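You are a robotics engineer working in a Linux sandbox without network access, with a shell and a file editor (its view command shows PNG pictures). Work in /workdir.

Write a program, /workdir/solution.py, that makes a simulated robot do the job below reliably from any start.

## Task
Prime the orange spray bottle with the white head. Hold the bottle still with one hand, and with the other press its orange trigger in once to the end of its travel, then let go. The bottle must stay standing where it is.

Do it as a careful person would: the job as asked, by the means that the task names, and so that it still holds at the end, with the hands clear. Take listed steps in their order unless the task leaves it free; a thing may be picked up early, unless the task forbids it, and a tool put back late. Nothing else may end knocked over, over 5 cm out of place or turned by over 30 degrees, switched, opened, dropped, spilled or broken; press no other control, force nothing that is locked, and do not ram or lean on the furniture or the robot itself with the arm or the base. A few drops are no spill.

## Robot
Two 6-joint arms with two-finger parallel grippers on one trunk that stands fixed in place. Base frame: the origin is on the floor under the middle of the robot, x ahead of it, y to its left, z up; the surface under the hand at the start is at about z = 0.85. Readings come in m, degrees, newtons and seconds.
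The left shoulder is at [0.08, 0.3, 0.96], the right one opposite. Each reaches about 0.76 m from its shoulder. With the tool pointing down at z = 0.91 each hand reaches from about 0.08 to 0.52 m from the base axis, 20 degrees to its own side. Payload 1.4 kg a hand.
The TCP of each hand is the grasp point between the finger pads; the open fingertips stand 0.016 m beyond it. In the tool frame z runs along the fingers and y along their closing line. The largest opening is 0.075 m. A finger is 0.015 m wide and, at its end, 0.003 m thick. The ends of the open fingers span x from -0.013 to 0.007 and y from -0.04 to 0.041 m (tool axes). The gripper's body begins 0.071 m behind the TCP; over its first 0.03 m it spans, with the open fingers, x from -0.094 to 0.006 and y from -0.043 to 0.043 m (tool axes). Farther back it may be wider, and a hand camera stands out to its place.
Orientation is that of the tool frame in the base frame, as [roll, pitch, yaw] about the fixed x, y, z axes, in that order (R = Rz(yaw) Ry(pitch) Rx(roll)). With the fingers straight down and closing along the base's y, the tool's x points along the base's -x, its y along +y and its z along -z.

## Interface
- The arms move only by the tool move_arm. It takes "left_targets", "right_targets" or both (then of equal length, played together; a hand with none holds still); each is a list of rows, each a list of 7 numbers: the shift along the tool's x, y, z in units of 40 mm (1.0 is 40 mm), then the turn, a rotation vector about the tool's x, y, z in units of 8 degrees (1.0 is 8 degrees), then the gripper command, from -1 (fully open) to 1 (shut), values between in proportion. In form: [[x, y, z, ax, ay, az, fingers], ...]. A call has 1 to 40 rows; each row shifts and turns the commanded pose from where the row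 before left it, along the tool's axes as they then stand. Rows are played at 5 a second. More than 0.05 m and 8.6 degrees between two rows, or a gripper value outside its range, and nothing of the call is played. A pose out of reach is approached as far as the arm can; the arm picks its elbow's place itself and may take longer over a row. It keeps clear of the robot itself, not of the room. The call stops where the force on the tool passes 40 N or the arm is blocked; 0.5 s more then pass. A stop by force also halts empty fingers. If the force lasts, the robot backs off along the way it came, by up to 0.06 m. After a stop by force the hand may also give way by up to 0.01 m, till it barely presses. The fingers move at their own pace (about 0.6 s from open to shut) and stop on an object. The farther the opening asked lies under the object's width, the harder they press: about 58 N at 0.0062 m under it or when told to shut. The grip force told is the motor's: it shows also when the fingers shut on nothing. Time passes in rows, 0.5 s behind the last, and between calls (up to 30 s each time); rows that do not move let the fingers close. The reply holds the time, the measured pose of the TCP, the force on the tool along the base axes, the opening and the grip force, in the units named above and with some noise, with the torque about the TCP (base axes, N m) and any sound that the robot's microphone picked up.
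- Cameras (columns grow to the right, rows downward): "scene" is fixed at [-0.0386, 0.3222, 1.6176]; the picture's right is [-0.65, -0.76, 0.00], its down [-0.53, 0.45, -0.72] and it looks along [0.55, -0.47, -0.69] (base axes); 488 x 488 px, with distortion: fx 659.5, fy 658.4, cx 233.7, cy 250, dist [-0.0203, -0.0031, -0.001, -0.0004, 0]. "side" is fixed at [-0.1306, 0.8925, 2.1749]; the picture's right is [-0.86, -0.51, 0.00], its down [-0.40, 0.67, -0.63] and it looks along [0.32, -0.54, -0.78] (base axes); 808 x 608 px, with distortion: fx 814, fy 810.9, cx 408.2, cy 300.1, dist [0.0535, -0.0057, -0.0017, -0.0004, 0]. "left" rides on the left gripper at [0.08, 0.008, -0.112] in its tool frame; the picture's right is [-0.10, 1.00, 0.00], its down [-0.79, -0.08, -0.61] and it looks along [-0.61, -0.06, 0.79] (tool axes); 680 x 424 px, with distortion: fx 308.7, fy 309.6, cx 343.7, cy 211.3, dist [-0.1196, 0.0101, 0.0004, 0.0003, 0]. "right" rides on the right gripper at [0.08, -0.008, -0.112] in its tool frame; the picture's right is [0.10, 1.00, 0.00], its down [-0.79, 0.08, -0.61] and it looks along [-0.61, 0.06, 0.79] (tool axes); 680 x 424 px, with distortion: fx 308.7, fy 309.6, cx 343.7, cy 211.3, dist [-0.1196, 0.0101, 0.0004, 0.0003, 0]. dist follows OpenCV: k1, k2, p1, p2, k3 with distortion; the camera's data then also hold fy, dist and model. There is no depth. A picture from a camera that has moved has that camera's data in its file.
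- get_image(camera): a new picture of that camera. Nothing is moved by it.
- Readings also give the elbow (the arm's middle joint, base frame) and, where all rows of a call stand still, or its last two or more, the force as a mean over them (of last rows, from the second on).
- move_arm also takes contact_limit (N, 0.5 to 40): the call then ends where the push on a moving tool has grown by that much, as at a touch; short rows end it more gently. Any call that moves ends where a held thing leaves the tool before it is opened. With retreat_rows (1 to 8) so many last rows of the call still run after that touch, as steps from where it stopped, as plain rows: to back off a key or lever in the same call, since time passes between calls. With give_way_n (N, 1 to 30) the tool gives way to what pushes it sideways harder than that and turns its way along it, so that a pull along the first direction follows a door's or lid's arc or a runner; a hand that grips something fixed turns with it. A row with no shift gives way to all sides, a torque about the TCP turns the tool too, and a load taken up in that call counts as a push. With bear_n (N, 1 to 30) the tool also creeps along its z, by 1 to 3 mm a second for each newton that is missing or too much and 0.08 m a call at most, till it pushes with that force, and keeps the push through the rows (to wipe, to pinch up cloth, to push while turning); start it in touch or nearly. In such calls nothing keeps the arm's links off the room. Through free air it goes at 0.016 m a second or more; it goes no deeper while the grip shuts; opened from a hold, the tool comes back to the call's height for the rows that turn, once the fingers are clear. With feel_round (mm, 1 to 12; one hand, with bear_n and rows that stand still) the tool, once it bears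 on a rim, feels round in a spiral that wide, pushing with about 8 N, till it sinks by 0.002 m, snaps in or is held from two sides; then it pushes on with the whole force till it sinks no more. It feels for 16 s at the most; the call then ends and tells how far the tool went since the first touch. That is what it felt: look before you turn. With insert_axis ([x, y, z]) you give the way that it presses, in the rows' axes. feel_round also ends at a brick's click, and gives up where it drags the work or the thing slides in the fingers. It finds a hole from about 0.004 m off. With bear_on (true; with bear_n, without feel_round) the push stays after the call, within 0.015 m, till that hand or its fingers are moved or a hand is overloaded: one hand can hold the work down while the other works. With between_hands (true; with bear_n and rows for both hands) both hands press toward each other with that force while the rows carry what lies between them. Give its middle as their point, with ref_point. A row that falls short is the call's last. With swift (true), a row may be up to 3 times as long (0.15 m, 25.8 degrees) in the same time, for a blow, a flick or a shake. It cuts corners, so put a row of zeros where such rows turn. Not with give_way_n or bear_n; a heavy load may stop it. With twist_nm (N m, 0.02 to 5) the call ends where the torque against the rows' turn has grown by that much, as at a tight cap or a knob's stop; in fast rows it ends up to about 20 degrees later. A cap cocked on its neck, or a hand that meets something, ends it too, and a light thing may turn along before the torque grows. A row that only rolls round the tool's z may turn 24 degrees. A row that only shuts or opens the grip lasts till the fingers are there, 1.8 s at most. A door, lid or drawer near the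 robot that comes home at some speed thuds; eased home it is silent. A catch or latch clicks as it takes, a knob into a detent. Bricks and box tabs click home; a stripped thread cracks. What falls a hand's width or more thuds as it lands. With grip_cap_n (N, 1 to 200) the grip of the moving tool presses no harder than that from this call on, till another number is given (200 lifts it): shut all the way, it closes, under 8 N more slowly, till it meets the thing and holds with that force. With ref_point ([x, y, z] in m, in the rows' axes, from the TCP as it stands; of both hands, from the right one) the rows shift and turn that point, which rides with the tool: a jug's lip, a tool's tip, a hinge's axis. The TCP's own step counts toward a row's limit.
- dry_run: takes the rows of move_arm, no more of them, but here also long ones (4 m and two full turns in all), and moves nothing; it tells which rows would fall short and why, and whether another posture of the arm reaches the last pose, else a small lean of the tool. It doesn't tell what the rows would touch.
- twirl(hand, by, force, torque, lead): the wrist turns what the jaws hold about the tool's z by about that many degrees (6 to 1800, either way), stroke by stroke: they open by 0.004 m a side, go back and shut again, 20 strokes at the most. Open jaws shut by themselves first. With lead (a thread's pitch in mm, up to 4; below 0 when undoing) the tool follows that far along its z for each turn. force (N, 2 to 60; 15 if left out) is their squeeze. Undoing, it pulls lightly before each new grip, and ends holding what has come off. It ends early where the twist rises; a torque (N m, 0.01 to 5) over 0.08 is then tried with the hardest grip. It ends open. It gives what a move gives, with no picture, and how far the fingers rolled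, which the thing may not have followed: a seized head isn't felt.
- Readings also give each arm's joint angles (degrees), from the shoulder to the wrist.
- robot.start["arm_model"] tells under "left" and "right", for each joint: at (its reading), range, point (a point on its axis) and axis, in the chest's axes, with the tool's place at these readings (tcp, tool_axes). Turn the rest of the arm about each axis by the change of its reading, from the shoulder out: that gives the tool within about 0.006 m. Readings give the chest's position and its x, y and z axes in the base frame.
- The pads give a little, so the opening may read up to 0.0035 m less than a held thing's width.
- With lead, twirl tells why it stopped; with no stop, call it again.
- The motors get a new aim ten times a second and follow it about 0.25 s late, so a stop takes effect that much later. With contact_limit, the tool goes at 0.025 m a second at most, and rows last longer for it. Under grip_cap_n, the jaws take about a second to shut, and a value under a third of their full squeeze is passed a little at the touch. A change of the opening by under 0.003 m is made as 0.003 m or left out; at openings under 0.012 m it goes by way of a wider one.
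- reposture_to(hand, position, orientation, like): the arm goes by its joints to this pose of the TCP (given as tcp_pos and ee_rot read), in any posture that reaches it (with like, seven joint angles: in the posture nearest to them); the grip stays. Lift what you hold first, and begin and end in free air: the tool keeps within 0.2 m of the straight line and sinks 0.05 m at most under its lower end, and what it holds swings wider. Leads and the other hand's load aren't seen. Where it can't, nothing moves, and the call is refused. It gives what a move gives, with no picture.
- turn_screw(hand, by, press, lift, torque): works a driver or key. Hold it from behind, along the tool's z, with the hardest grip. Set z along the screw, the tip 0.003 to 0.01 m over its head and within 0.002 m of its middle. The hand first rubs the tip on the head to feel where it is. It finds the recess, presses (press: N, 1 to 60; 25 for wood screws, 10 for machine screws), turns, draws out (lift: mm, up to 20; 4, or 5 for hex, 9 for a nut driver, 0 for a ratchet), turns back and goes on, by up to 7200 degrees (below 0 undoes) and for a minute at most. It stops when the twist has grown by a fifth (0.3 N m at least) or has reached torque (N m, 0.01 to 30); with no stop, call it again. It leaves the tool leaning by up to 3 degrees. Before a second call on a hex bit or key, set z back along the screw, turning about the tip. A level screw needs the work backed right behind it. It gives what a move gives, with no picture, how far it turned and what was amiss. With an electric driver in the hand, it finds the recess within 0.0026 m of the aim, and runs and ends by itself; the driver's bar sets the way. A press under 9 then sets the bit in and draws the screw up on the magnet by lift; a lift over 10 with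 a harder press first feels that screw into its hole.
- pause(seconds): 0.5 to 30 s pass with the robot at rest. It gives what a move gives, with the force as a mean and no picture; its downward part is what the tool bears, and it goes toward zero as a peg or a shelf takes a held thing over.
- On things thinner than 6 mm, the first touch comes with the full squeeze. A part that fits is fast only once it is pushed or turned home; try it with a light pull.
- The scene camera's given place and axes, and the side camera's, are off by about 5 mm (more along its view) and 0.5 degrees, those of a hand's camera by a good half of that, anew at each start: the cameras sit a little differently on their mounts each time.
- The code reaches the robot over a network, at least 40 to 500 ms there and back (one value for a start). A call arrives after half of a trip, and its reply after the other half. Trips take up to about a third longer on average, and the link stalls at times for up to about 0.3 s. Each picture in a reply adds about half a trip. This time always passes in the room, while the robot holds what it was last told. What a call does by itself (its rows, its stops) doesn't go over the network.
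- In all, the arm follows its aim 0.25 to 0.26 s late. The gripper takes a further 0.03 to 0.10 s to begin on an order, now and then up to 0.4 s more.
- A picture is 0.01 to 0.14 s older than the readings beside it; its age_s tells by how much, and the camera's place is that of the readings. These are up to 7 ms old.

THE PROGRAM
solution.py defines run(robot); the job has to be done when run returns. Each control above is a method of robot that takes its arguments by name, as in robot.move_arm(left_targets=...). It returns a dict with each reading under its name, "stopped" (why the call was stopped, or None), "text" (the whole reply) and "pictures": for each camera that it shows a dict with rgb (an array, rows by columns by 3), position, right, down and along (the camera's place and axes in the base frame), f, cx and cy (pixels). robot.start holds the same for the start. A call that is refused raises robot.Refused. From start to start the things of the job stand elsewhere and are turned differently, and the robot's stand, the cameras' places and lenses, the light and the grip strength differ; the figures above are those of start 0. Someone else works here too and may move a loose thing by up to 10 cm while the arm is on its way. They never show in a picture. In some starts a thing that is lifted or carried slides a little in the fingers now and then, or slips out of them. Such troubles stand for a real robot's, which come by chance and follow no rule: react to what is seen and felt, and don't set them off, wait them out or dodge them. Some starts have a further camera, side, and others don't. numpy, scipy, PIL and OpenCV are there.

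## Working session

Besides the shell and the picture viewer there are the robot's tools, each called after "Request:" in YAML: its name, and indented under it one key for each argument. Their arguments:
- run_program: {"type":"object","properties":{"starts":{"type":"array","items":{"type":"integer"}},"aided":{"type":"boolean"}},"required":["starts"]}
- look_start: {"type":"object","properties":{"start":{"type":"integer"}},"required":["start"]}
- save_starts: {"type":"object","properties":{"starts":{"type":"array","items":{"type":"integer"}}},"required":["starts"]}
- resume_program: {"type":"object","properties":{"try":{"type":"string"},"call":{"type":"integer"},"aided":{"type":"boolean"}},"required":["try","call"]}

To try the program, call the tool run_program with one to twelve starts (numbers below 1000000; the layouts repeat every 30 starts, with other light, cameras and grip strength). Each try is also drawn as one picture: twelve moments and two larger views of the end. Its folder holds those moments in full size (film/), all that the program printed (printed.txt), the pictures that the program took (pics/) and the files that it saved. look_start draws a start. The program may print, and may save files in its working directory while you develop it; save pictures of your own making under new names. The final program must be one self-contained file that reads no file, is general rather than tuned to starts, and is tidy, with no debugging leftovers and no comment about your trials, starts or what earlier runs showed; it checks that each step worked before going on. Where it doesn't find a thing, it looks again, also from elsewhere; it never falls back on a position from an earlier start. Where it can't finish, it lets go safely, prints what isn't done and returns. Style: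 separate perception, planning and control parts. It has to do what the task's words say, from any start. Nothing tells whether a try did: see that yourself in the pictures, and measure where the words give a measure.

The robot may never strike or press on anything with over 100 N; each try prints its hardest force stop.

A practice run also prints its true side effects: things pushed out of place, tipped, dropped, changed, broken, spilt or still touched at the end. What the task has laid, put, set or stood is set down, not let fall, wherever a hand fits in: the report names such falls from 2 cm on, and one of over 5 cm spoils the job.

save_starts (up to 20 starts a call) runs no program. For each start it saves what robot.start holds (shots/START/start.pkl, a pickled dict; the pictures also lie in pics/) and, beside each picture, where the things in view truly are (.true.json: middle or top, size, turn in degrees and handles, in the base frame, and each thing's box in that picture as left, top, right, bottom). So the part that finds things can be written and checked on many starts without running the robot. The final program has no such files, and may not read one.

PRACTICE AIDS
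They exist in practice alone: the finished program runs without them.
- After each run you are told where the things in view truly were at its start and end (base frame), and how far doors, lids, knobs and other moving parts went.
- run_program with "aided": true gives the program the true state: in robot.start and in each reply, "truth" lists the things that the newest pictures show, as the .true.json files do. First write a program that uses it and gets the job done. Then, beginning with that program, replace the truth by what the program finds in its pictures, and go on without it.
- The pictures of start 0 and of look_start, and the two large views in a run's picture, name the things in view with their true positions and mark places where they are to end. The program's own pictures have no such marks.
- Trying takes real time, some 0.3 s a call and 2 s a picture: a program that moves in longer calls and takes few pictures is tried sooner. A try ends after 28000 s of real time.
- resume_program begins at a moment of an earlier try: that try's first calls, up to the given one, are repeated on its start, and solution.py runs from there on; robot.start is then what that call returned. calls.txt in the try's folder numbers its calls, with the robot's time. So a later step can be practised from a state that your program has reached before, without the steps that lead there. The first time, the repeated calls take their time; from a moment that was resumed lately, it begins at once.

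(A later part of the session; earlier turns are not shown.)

View /workdir/dev/m1.png

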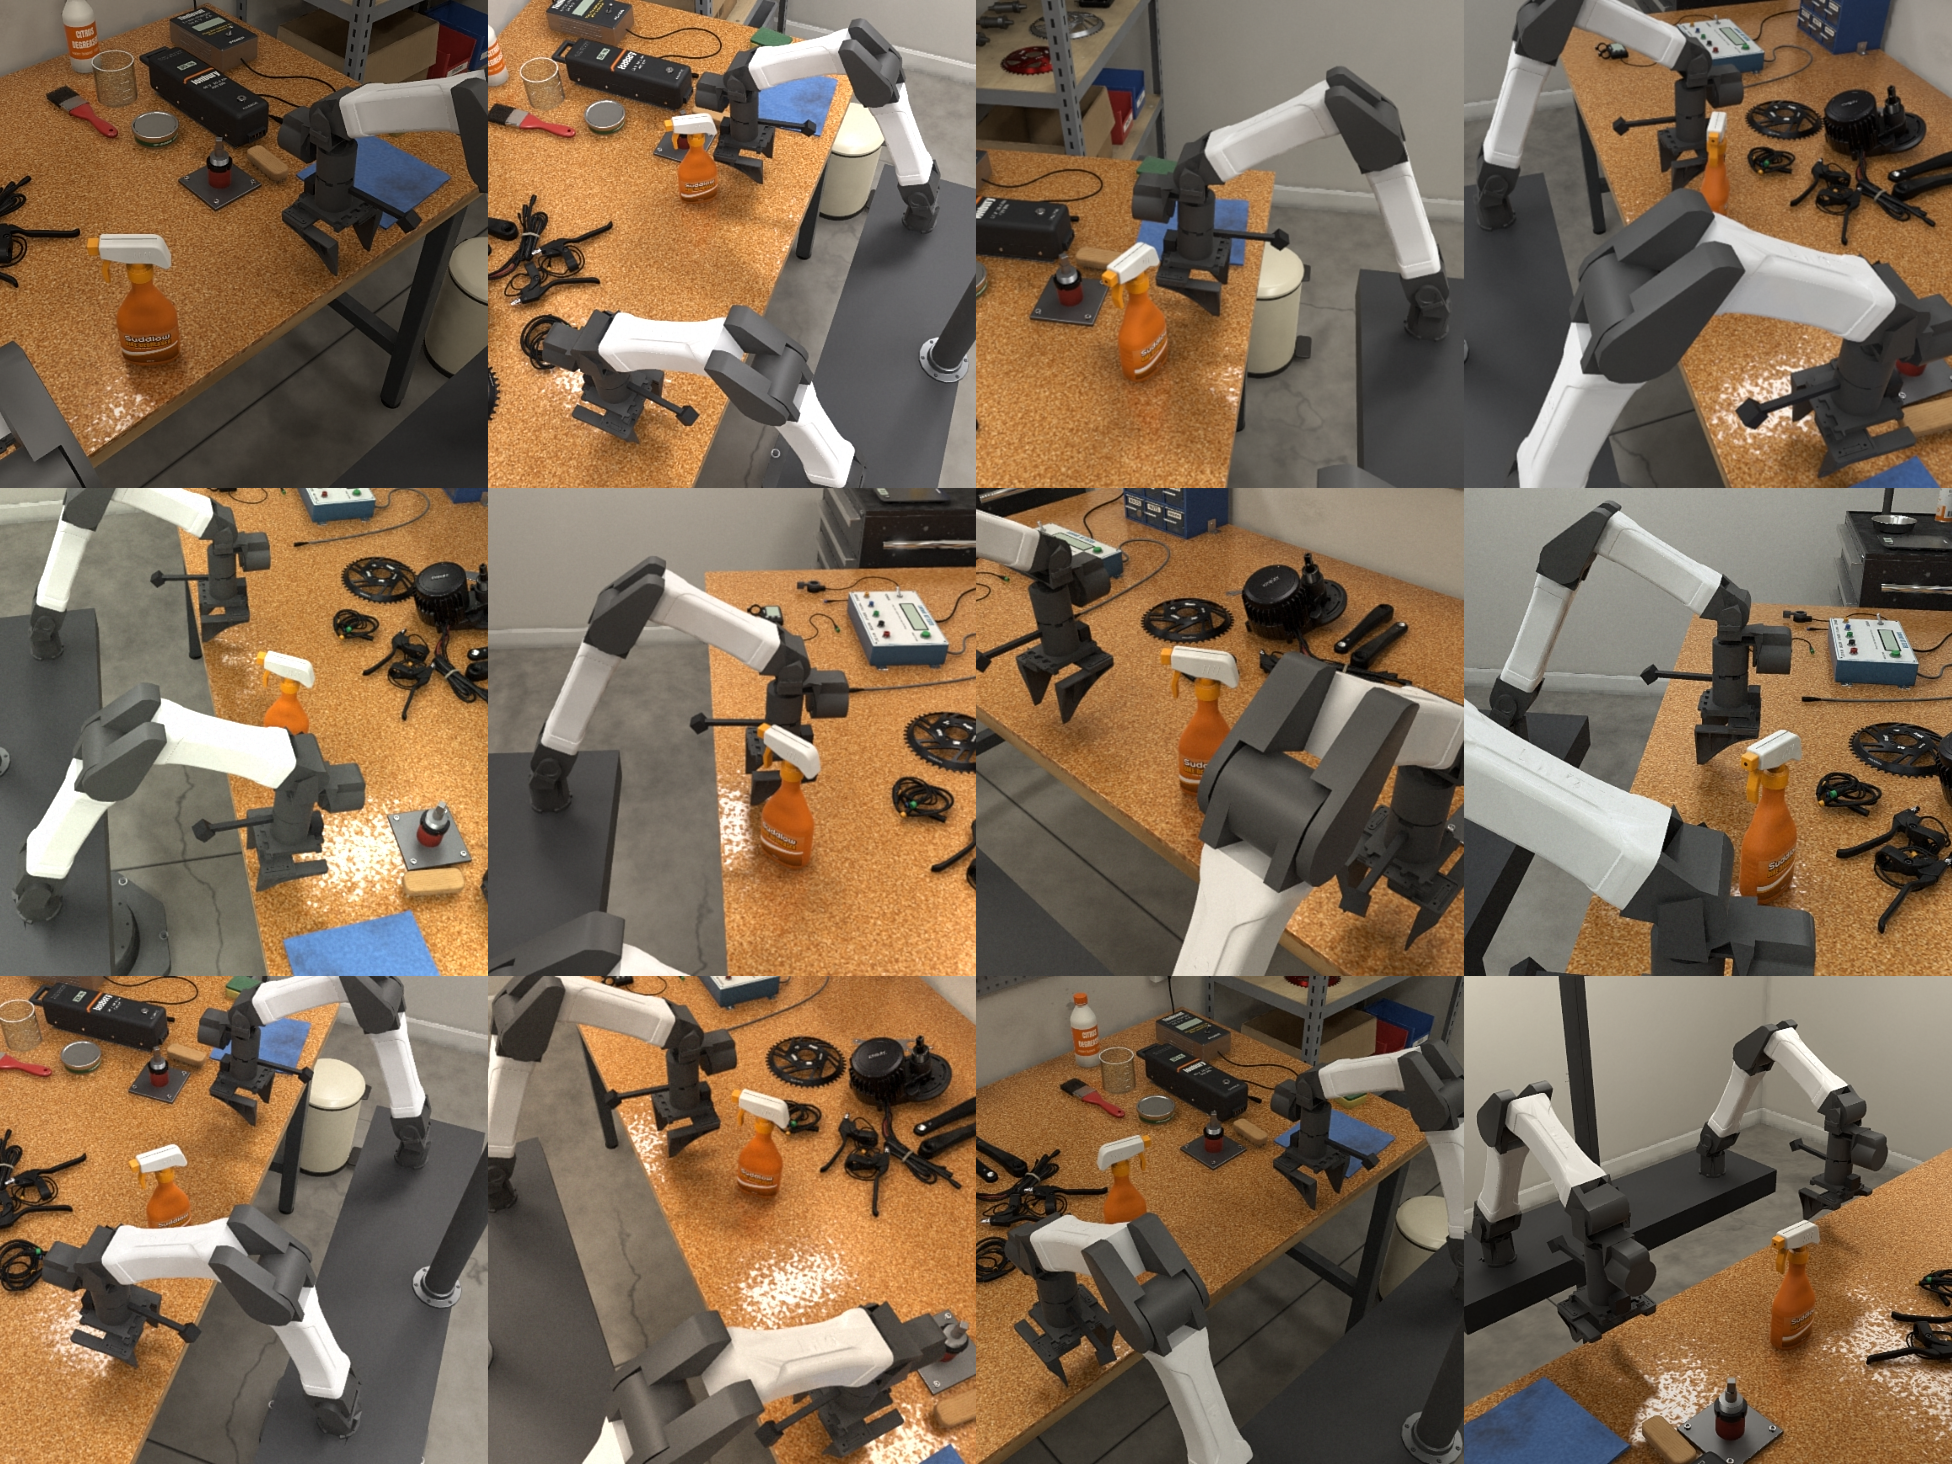

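View /workdir/dev/m2.png

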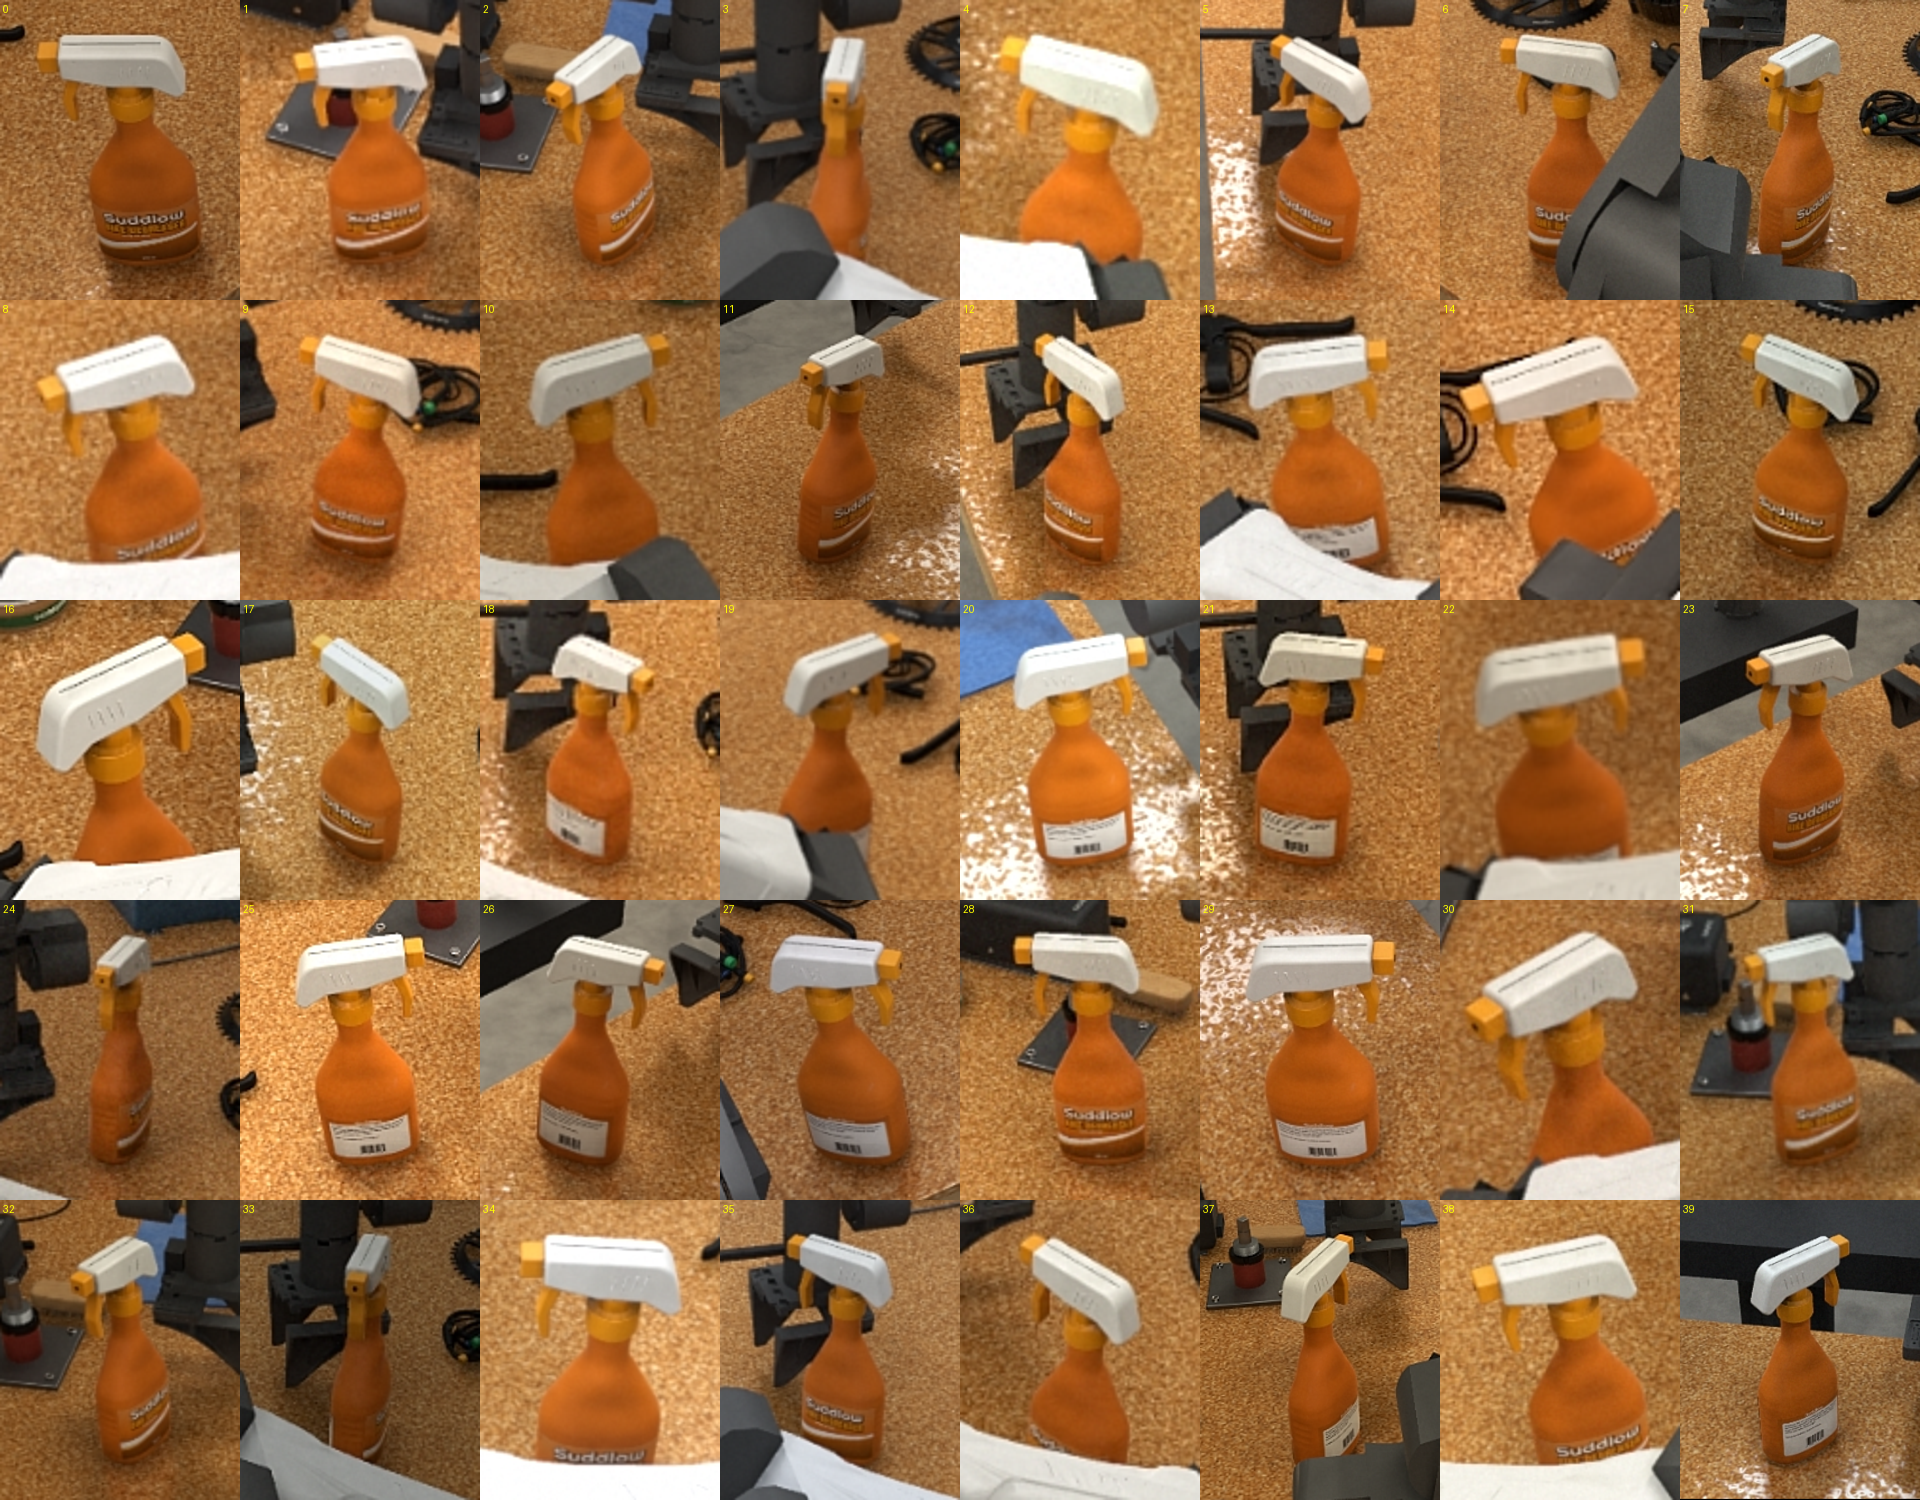

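```bash
cd /workdir; cat > dev/kin.py <<'E'
import numpy as np
from scipy.spatial.transform import Rotation as Rot

def pose(R, p):
    T = np.eye(4); T[:3, :3] = R; T[:3, 3] = p
    return T

def inv(T):
    return pose(T[:3, :3].T, -T[:3, :3].T @ T[:3, 3])

def read_pose(r, hand):
    return pose(Rot.from_euler('xyz', r[hand + '_ee_rot'], degrees=True).as_matrix(), r[hand + '_tcp_pos'])

def tool_axes(heading, pitch, roll=0.0):
    """tool z at this heading, pitched down; roll 0 = camera below"""
    R0 = np.array([[0, 0, 1.], [0, 1, 0], [-1, 0, 0]])
    return Rot.from_euler('ZY', [heading, pitch], degrees=True).as_matrix() @ R0 @ Rot.from_euler('z', roll, degrees=True).as_matrix()

class Arm:
    J = [0, 1, 3, 4, 5, 6]
    def __init__(s, start, hand):
        m = start['arm_model'][hand]
        C = np.array(start['chest axes']).T; c = np.array(start['chest position'])
        s.at = np.array(m['at'])[s.J]; s.range = np.array(m['range'])[s.J]
        s.pt = np.array(m['point'])[s.J] @ C.T + c
        ax = np.array(m['axis'])[s.J] @ C.T; s.ax = ax / np.linalg.norm(ax, axis=1)[:, None]
        s.T0 = pose(Rot.from_matrix(C @ np.array(m['tool_axes']).T).as_matrix(), C @ m['tcp'] + c)
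    def frames(s, q):
        T = np.eye(4); out = []
        for a, p, d in zip(s.ax, s.pt, np.radians(np.asarray(q) - s.at)):
            R = Rot.from_rotvec(a * d).as_matrix()
            T = T @ pose(R, p - R @ p); out.append(T)
        return out
    def fk(s, q):
        return s.frames(q)[-1] @ s.T0
    def ik(s, T, q=None):
        q = s.at.copy() if q is None else np.array(q, float)
        for _ in range(200):
            F = s.frames(q); X = F[-1] @ s.T0
            e = np.r_[T[:3, 3] - X[:3, 3], .2 * Rot.from_matrix(T[:3, :3] @ X[:3, :3].T).as_rotvec()]
            if np.abs(e).max() < 1e-5: return q
            J = np.zeros((6, 6))
            for i in range(6):
                a = F[i][:3, :3] @ s.ax[i]; p = F[i][:3, :3] @ s.pt[i] + F[i][:3, 3]
                J[:, i] = np.r_[np.cross(a, X[:3, 3] - p), .2 * a]
            dq = J.T @ np.linalg.solve(J @ J.T + 1e-4 * np.eye(6), e)
            dq *= min(1, .25 / np.abs(dq).max())
            q = np.clip(q + np.degrees(dq), s.range[:, 0], s.range[:, 1])
        return None

def rows_between(poses, grip):
    rows = []
    for A, B in zip(poses[:-1], poses[1:]):
        D = inv(A) @ B
        rows.append([*(D[:3, 3] / .04), *(Rot.from_matrix(D[:3, :3]).as_rotvec(degrees=True) / 8), grip])
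    return [[float(v) for v in r] for r in rows]

def line(A, B, step=.025, turn=6):
    rv = Rot.from_matrix(A[:3, :3].T @ B[:3, :3]).as_rotvec()
    n = max(1, int(np.ceil(max(np.linalg.norm(B[:3, 3] - A[:3, 3]) / step, np.degrees(np.linalg.norm(rv)) / turn))))
    return [pose(A[:3, :3] @ Rot.from_rotvec(rv * t).as_matrix(), A[:3, 3] * (1 - t) + B[:3, 3] * t) for t in np.arange(1, n + 1) / n]
E
cat > dev/collect1.py <<'E'
import pickle
def run(robot):
    st = robot.start
    log = []
    cmd = {h: read_pose(st, h) for h in ('left', 'right')}
    def go(h, T, grip=-1):
        P = [cmd[h]] + line(cmd[h], T)
        rows = rows_between(P, grip) + [[0, 0, 0, 0, 0, 0, grip]] * 2
        r = robot.move_arm(**{h + '_targets': rows})
        cmd[h] = T
        M = read_pose(r, h)
        print(h, 'err mm', np.round((M[:3, 3] - T[:3, 3]) * 1e3, 1), 'deg', np.round(Rot.from_matrix(M[:3, :3] @ T[:3, :3].T).as_rotvec(degrees=True), 1), r['stopped'], r[h + '_joint angles'], r[h + '_contact_force'], list(r['pictures']), r['t'])
        return r
    def snap(name, *cams):
        for c in cams:
            r = robot.get_image(camera=c)
            log.append((name, c, r))
    b = np.array([.475, .043, 0])
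    def at(head, pitch, back, z, roll=0):
        R = tool_axes(head, pitch, roll)
        return pose(R, b + [0, 0, z] - back * np.array([np.cos(np.radians(head)), np.sin(np.radians(head)), 0]))
    for h in cmd:
        T = cmd[h].copy(); T[2, 3] += .15; r = go(h, T)
    print(r['text']); print(r.keys())
    go('left', at(-37, 20, .15, 1.02)); go('right', at(53, 25, .15, .96))
    snap('a', 'left', 'right', 'scene', 'side')
    go('left', at(-37, 10, .08, 1.02))
    snap('b', 'left', 'right', 'scene', 'side')
    go('left', at(-37, 30, .08, 1.0))
    snap('c', 'left', 'right')
    go('right', at(53, 25, .09, .93))
    snap('d', 'left', 'right', 'scene', 'side')
    print(log[-1][2].keys(), log[-1][2]['text'])
    pickle.dump(log, open('log.pkl', 'wb'))
E
cat dev/kin.py dev/collect1.py > solution.py
python3 - <<'E'
import sys; sys.path.insert(0,'dev')
from kin import *
import pickle
s=pickle.load(open('shots/0/start.pkl','rb'))
b = np.array([.475, .043, 0])
def at(head, pitch, back, z, roll=0):
    R = tool_axes(head, pitch, roll)
    return pose(R, b + [0, 0, z] - back * np.array([np.cos(np.radians(head)), np.sin(np.radians(head)), 0]))
L=Arm(s,'left');R=Arm(s,'right')
print(L.fk(L.at).round(3)); print(read_pose(s,'left').round(3))
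for A,T in ((L,at(-37, 20, .15, 1.02)),(R,at(53, 25, .15, .96)),(L,at(-37, 10, .08, 1.02)),(L,at(-37, 30, .08, 1.0)),(R,at(53, 25, .09, .93))):
    print(A.ik(T))
E
```

```text
[[-1.     0.008  0.002  0.397]
 [ 0.008  1.    -0.     0.299]
 [-0.002 -0.    -1.     0.885]
 [ 0.     0.     0.     1.   ]]
[[-1.     0.007  0.002  0.397]
 [ 0.007  1.    -0.     0.299]
 [-0.002  0.    -1.     0.885]
 [ 0.     0.     0.     1.   ]]
[ 24.10705891 -31.58680509 144.63089605  -2.57459688  77.89751627
  -4.47798885]
[ 25.63383721  -8.04580243 139.38486491 -13.64008687  65.37494098
 -12.34505342]
[ 26.88234645 -14.40588129 144.11121202 -29.55566735  80.03855148
  -1.77599575]
[ 28.0761791   -8.87690646 126.89837335   2.27630514  82.28064799
  -4.49102794]
[ 30.47866983   7.88675331 131.78784342 -22.89432929  69.68421098
  -9.94501871]
```

Request:
run_program:
  starts: [0]
  aided: true

```text
start 0: the program ran to its end; ended at 19 s after 21 calls; force stops 0; side effects: none; picture: runs/003_start0/film.png
truly, at the start (base frame, m): bike degreaser bottle middle [0.475, 0.043, 0.962], turned -127.0 degrees; bike degreaser bottle trigger middle [0.493, 0.067, 1.03], turned to -0.0 degrees (shut 0.0, open 20.0); microfibre cloth middle [0.53, -0.512, 0.853], its own corners [[0.42, -0.417, 0.854], [0.435, -0.619, 0.853], [0.639, -0.607, 0.855], [0.626, -0.402, 0.856]], 100% lying open; nail brush middle [0.67, -0.37, 0.867], turned -5.0 degrees; wiring harness middle [0.695, 0.289, 0.857], turned 163.0 degrees; lock ring middle [0.7, -0.28, 0.9], turned -90.0 degrees; yellow harness brake connector middle [0.699, 0.239, 0.865], turned -60.0 degrees; yellow-ringed harness brake connector middle [0.707, 0.278, 0.864], turned -121.0 degrees; blue-ringed harness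 throttle connector middle [0.709, 0.253, 0.868], turned -80.0 degrees; green harness display connector middle [0.72, 0.251, 0.876], turned -59.0 degrees; harness branch middle [0.729, 0.299, 0.869]; harness branch middle [0.732, 0.294, 0.865]; harness branch middle [0.733, 0.297, 0.858]; harness branch middle [0.739, 0.29, 0.859]; harness cable middle [0.74, 0.269, 0.859]; harness main connector middle [0.744, 0.238, 0.856], turned 56.0 degrees
truly, at the end (base frame, m): bike degreaser bottle middle [0.475, 0.043, 0.962], turned -127.0 degrees; bike degreaser bottle trigger middle [0.493, 0.067, 1.03], turned to -0.0 degrees (shut 0.0, open 20.0); yellow harness brake connector middle [0.699, 0.239, 0.865], turned -60.0 degrees; blue-ringed harness throttle connector middle [0.709, 0.253, 0.868], turned -80.0 degrees; green harness display connector middle [0.72, 0.251, 0.876], turned -59.0 degrees; yellow-ringed harness brake connector middle [0.707, 0.278, 0.864], turned -121.0 degrees; left brake handle middle [0.783, 0.038, 0.862], turned to -0.0 degrees (shut 0.0, open 22.0); wiring harness middle [0.695, 0.289, 0.857], turned 163.0 degrees; lock ring middle [0.7, -0.28, 0.9], turned -90.0 degrees; right brake handle middle [0.763, 0.156, 0.862], turned to -0.0 degrees (shut 0.0, open 22.0); harness main connector middle [0.744, 0.238, 0.856], turned 56.0 degrees; harness cable middle [0.74, 0.269, 0.859]; harness branch middle [0.729, 0.299, 0.869]; harness branch middle [0.732, 0.294, 0.865]; harness branch middle [0.733, 0.297, 0.858]; harness branch middle [0.739, 0.29, 0.859]
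truly, parts that move: bike degreaser bottle trigger turns from 0 (shut) to 20 (open) degrees: -0 at the start, -0 to -0 on the way, -0 at the end; right brake handle turns from 0 (shut) to 22 (open) degrees: -0 at the start, -0 to -0 on the way, -0 at the end; left brake handle turns from 0 (shut) to 22 (open) degrees: -0 at the start, -0 to -0 on the way, -0 at the end
left err mm [ -2.1  -0.5 -25.9] deg [ 0.   0.  -0.1] None [0.2, 25.0, 0.0, 67.2, 87.7, 90.0, -0.3] [-4.8, 0.3, -4.3] [] 1.8
right err mm [ -1.8  -0.2 -25.8] deg [ 0.  -0.2 -0.1] None [0.2, 24.9, 0.0, 67.4, 87.1, 90.4, -0.3] [-2.5, 0.7, -2.2] [] 3.8
t: 3.8
left_tcp_pos: [0.3953, 0.2986, 1.0093]
left_ee_rot: [-180.0, 0.1, 179.4]
left_contact_force: [-3.1, 0.2, -2.8]
left_torque: [-0.01, -0.07, -0.05]
left_opening: 0.0751
left_finger_force: 0.0
left_joint angles: [0.3, 25.0, 0.0, 67.2, 87.7, 90.0, -0.3]
left_elbow: [0.1918, 0.299, 1.1989]
right_tcp_pos: [0.3969, -0.3002, 1.0086]
right_ee_rot: [-179.6, 0.6, -179.6]
right_contact_force: [-2.5, 0.7, -2.2]
right_torque: [0.01, -0.05, -0.01]
right_opening: 0.0751
right_finger_force: 0.0
right_joint angles: [0.2, 24.9, 0.0, 67.4, 87.1, 90.4, -0.3]
right_elbow: [0.1911, -0.3, 1.199]
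right hand out of reach, approached as far as the arm can: row 7 (row 7: joint 4 at its end (1 is at the shoulder); short by 0.024 m and 0.0 degrees)
right joints allow a turn about the tool's z of: [120.0, -120.0]
chest position: [-0.0001, 0.0, 0.9599]
chest axes: [[1.0, 0.0, 0.0], [0.0, 1.0, 0.0], [0.0, 0.0, 1.0]]
dict_keys(['stopped', 'text', 't', 'left_tcp_pos', 'left_ee_rot', 'left_contact_force', 'left_torque', 'left_opening', 'left_finger_force', 'left_joint angles', 'left_elbow', 'right_tcp_pos', 'right_ee_rot', 'right_contact_force', 'right_torque', 'right_opening', 'right_finger_force', 'right_joint angles', 'right_elbow', 'right hand out of reach, approached as far as the arm can', "right joints allow a turn about the tool's z of", 'chest position', 'chest axes', 'truth', 'pictures'])
left err mm [  0.6   1.8 -24.4] deg [-0.2  0.4  0.6] None [23.8, -30.1, 0.0, 149.4, -8.7, 78.0, -4.0] [3.2, 0.1, 2.1] [] 7.5
right err mm [  0.4  -3.  -21. ] deg [ 0.3 -0.4 -1. ] None [25.4, -5.6, 0.0, 143.4, -20.8, 66.0, -11.9] [1.1, -1.0, 1.8] [] 11.3
left err mm [ -4.4   2.5 -29.9] deg [ 0.7  0.7 -0.3] None [26.8, -11.5, 0.0, 148.9, -36.2, 79.7, -2.2] [-3.8, 4.0, 0.9] [] 13.5
left err mm [ -1.7   1.4 -24.4] deg [-0.4 -0.2  0.1] None [27.9, -7.8, 0.0, 132.1, -4.4, 82.0, -4.3] [-1.9, 1.4, -1.4] [] 16.1
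right err mm [ -2.7  -3.5 -24.8] deg [-0.3 -0.3 -0. ] None [30.4, 10.9, 0.0, 135.3, -29.3, 69.8, -10.4] [-2.9, -2.4, 0.2] [] 18.0
dict_keys(['stopped', 'text', 'taken', 'truth', 'pictures']) taken
```

```bash
cd /workdir; ls runs/003_start0 runs/003_start0/*/; cat runs/003_start0/calls.txt | cut -c1-150 | head -8; python3 - <<'E'
import pickle, numpy as np
from PIL import Image
import glob
f=glob.glob('runs/003_start0/**/log.pkl',recursive=True)[0]
L=pickle.load(open(f,'rb'))
ims=[Image.fromarray(r['pictures'][c]['rgb']) for n,c,r in L if c in('left','right')]
W=Image.new('RGB',(680*2,424*4))
for k,im in enumerate(ims): W.paste(im,((k%2)*680,(k//2)*424))
W.save('dev/m1.png')
ims=[Image.fromarray(r['pictures'][c]['rgb']) for n,c,r in L if c in('scene','side') and n=='d']
W=Image.new('RGB',(976+900,976)); W.paste(ims[0].resize((976,976),Image.BICUBIC),(0,0)); W.paste(ims[1].crop((250,100,550,425)).resize((900,975),Image.BICUBIC),(976,0)); W.save('dev/m2.png')
E
```

```text
runs/003_start0:
calls.txt
film
film.png
log.pkl
pics
printed.txt
solution.py

runs/003_start0/film/:
00_0s.png
01_0s.png
02_7s.png
03_7s.png
04_12s.png
05_12s.png
06_14s.png
07_14s.png
08_18s.png
09_18s.png
10_19s.png
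11_19s.png

runs/003_start0/pics/:
000_left.json
000_left.png
000_right.json
000_right.png
000_scene.json
000_scene.png
000_side.json
000_side.png
006_left.json
006_left.png
007_right.json
007_right.png
008_scene.json
008_scene.png
009_side.json
009_side.png
011_left.json
011_left.png
012_right.json
012_right.png
013_scene.json
013_scene.png
014_side.json
014_side.png
016_left.json
016_left.png
017_right.json
017_right.png
019_left.json
019_left.png
020_right.json
020_right.png
021_scene.json
021_scene.png
022_side.json
022_side.png
1 1.8 s move_arm
2 3.8 s move_arm
3 7.5 s move_arm
4 11.3 s move_arm
5 11.3 s get_image
6 11.5 s get_image
7 11.7 s get_image
8 11.8 s get_image
```

View /workdir/dev/m1.png

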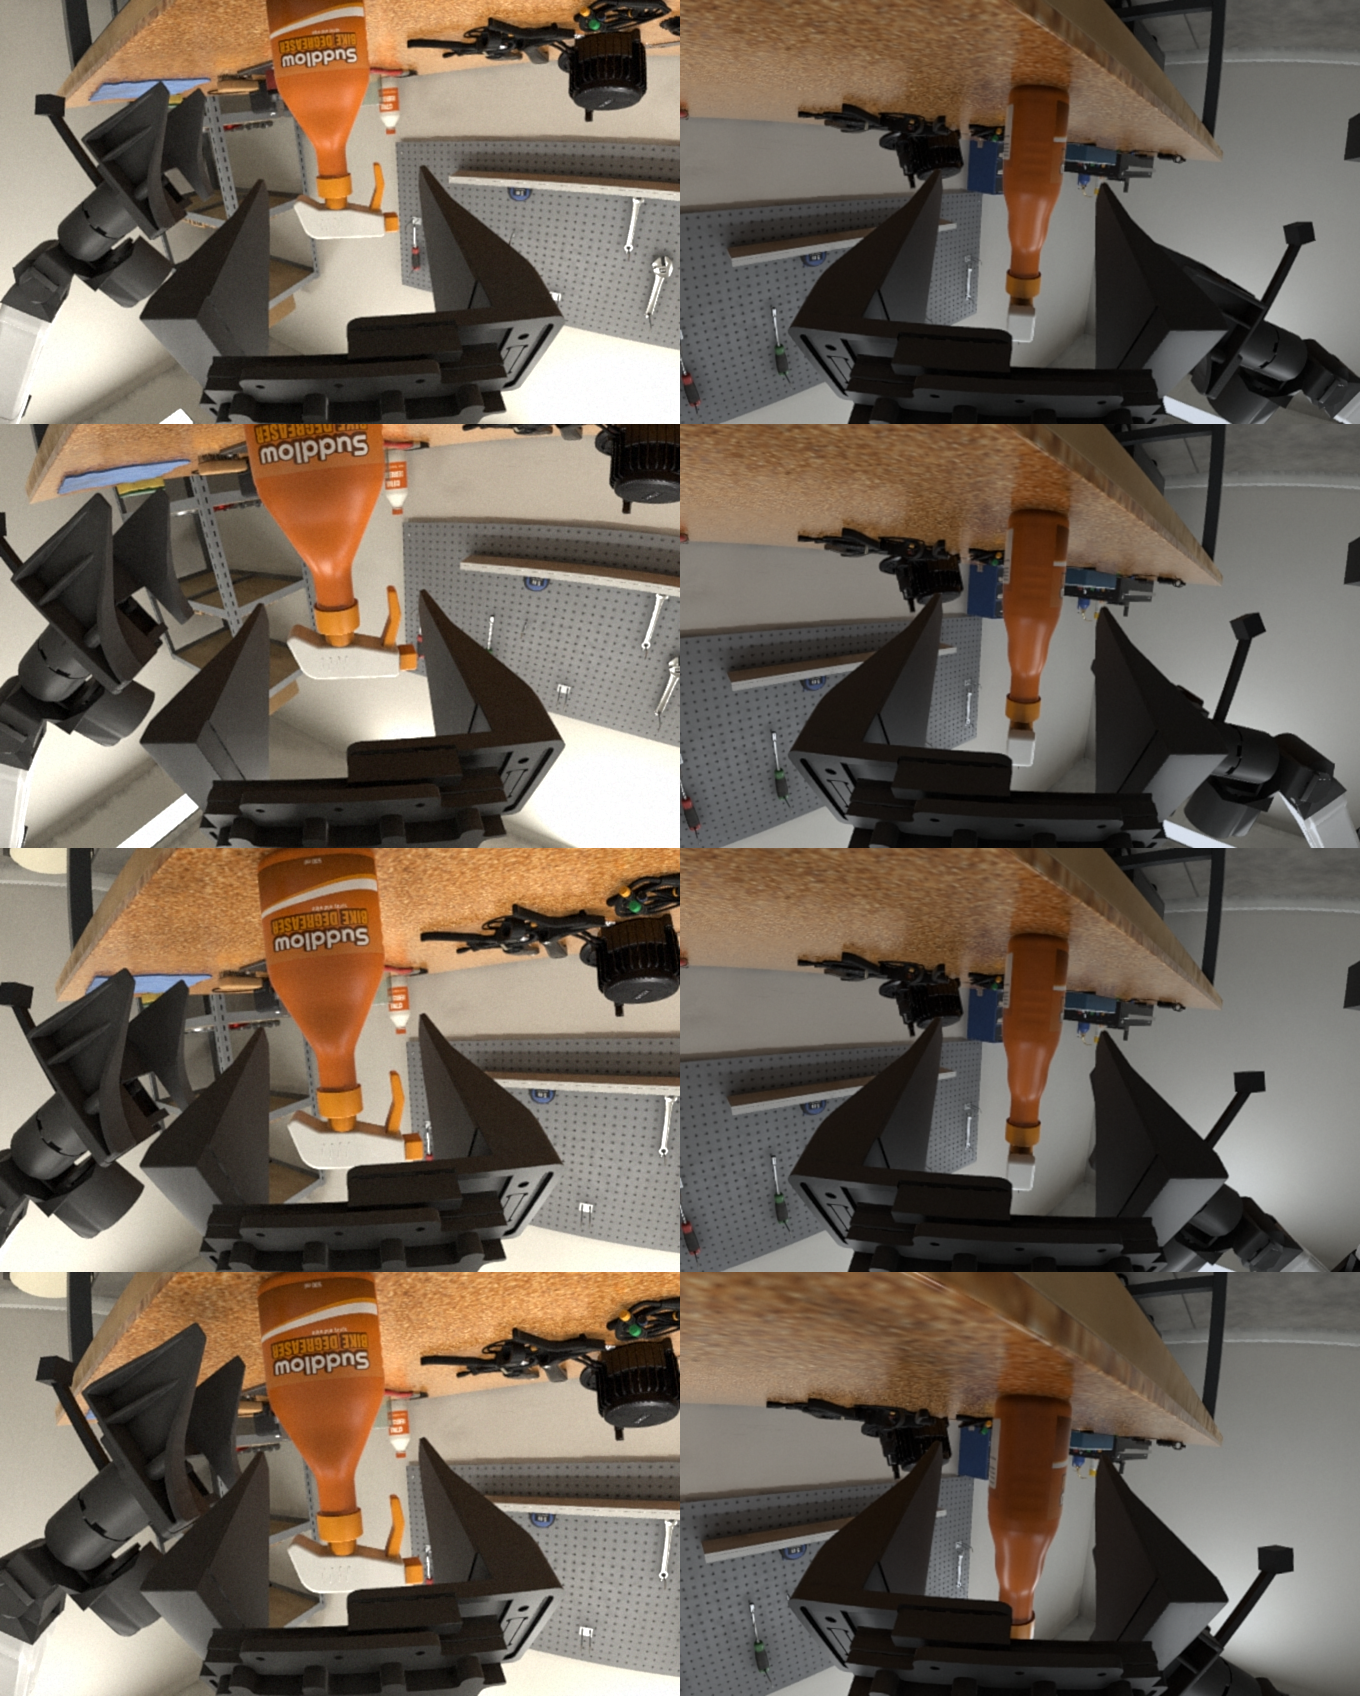

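View /workdir/dev/m2.png

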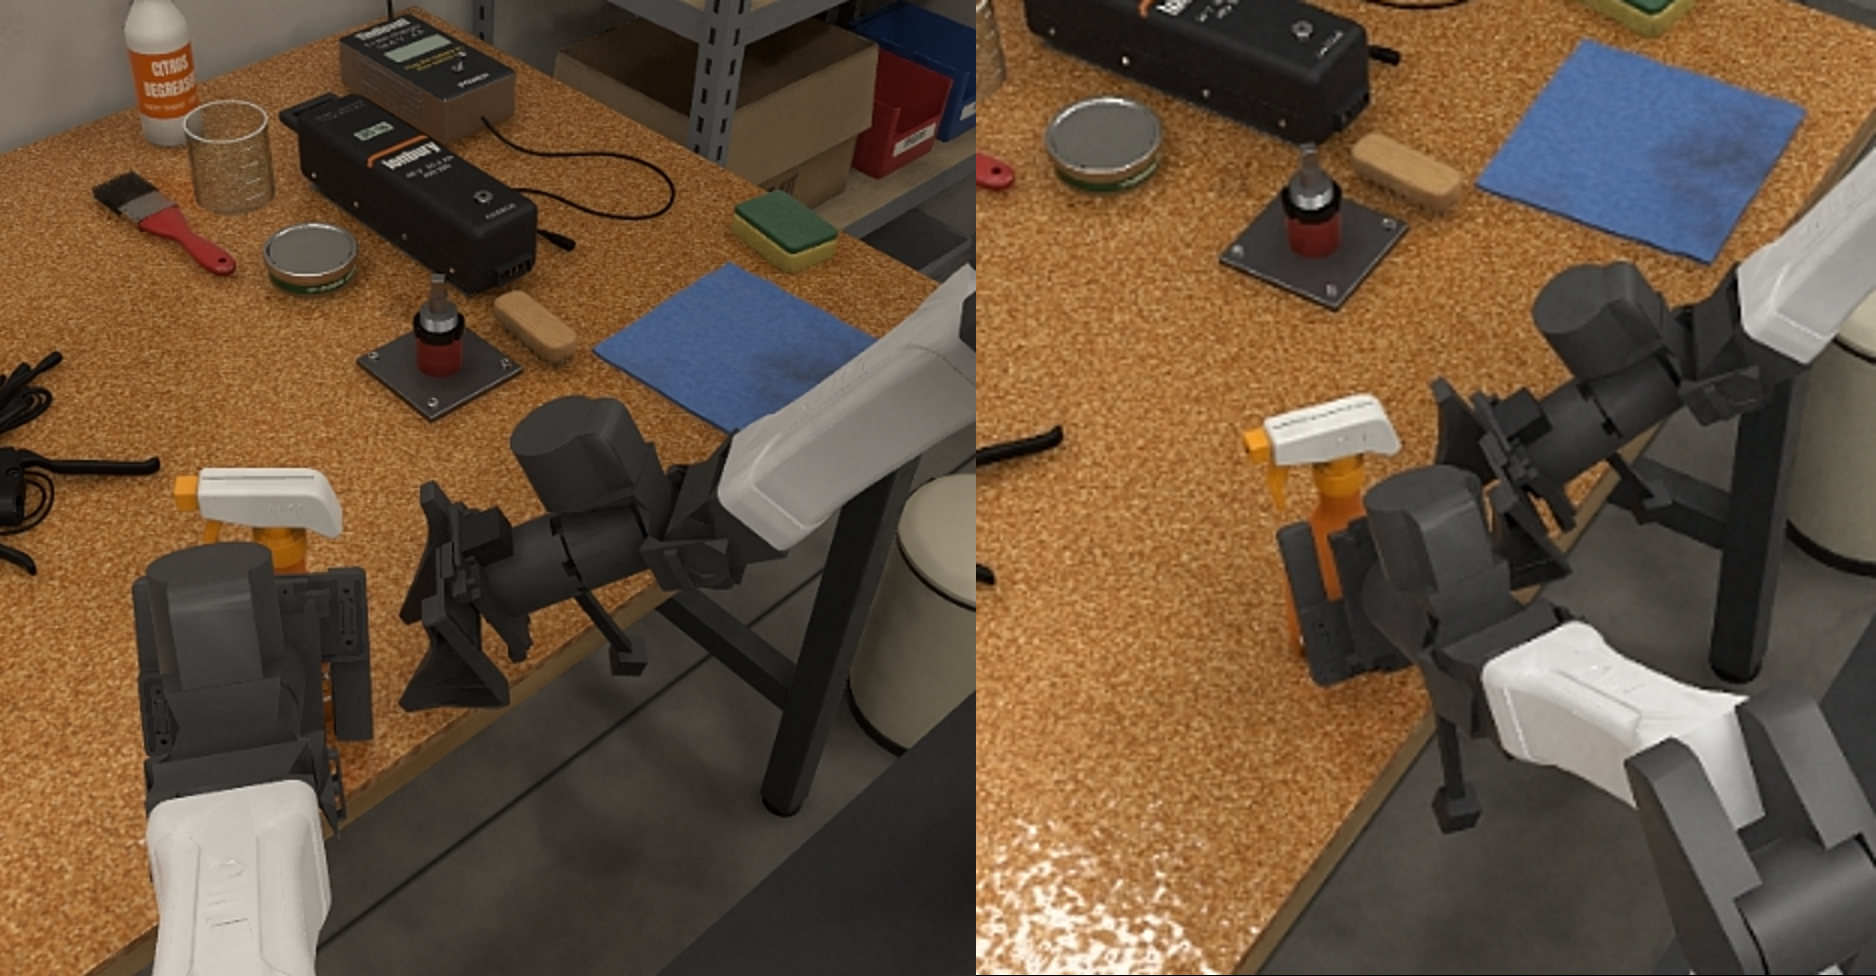

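```bash
cd /workdir; cat > dev/collect2.py <<'E'
import pickle
def run(robot):
    st = robot.start
    log = []
    arms = {h: Arm(st, h) for h in ('left', 'right')}
    cmd = {h: read_pose(st, h) for h in ('left', 'right')}
    qc = {h: arms[h].at.copy() for h in arms}
    def go(h, T, grip=-1):
        q = arms[h].ik(T, qc[h])
        if q is None:
            print('no ik', h, T.round(2)); return
        n = int(np.abs(q - qc[h]).max() / 4) + 2
        P = [cmd[h]] + [arms[h].fk(qc[h] + (q - qc[h]) * t) for t in np.arange(1, n + 1) / n]
        rows = rows_between(P, grip) + [[0, 0, 0, 0, 0, 0, grip]] * 2
        for i in range(0, len(rows), 40):
            r = robot.move_arm(**{h + '_targets': rows[i:i + 40]})
        cmd[h] = T; qc[h] = q
        M = read_pose(r, h)
        print(h, 'err mm', np.round((M[:3, 3] - T[:3, 3]) * 1e3, 1), 'deg', np.round(Rot.from_matrix(M[:3, :3] @ T[:3, :3].T).as_rotvec(degrees=True), 1), r['stopped'], r[h + '_joint angles'], r[h + '_contact_force'], [l for l in r['text'].split('\n') if 'reach' in l])
        log.append(('move', h, r))
        return r
    def snap(name, *cams):
        for c in cams:
            r = robot.get_image(camera=c)
            log.append((name, c, r))
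    b = np.array([.475, .043, 0])
    def at(head, pitch, back, z, roll=0):
        R = tool_axes(head, pitch, roll)
        return pose(R, b + [0, 0, z] - back * np.array([np.cos(np.radians(head)), np.sin(np.radians(head)), 0]))
    for h in cmd:
        T = cmd[h].copy(); T[2, 3] += .1; r = go(h, T)
    go('left', at(-37, 35, .2, 1.05)); snap('bottle', 'left')
    go('left', at(-37, 37, .12, 1.05)); snap('bottle', 'left')
    go('left', at(-37, 37, .08, 1.02)); snap('bottle', 'left')
    go('left', at(-37, 20, .05, 1.03)); snap('bottle', 'left')
    go('left', at(-37, 45, .14, 1.0)); snap('bottle', 'left')
    go('left', at(-10, 35, .12, 1.02)); snap('bottle', 'left')
    go('left', at(-70, 35, .12, 1.02)); snap('bottle', 'left')
    go('left', at(-95, 35, .12, 1.02)); snap('bottle', 'left')
    go('left', pose(tool_axes(0, 30), [.4, .3, 1.1]))
    go('right', at(53, 35, .2, 1.05)); snap('bottle', 'right')
    go('right', at(53, 37, .12, 1.05)); snap('bottle', 'right')
    go('right', at(53, 40, .12, 1.0)); snap('bottle', 'right')
    go('right', at(20, 35, .12, 1.02)); snap('bottle', 'right')
    go('right', at(90, 35, .12, 1.02)); snap('bottle', 'right')
    # gripper views
    go('right', pose(tool_axes(40, 35), [.35, -.1, 1.17]))
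    go('left', pose(tool_axes(-50, 0), [.55, .05, 1.17])); snap('grip', 'right', 'scene')
    go('left', pose(tool_axes(-50, 0, 90), [.55, .05, 1.17])); snap('grip', 'right', 'scene')
    go('left', pose(tool_axes(-50, 0, -90), [.55, .05, 1.17])); snap('grip', 'right', 'scene')
    go('left', pose(tool_axes(-50, 0, -90), [.55, .05, 1.17]), 1); snap('grip', 'right', 'scene')
    go('left', pose(tool_axes(-50, 0, 0), [.55, .05, 1.17]), 1); snap('grip', 'right', 'scene', 'left')
    pickle.dump(log, open('log.pkl', 'wb'))
E
cat dev/kin.py dev/collect2.py > solution.py
```

```text
(no output)
```

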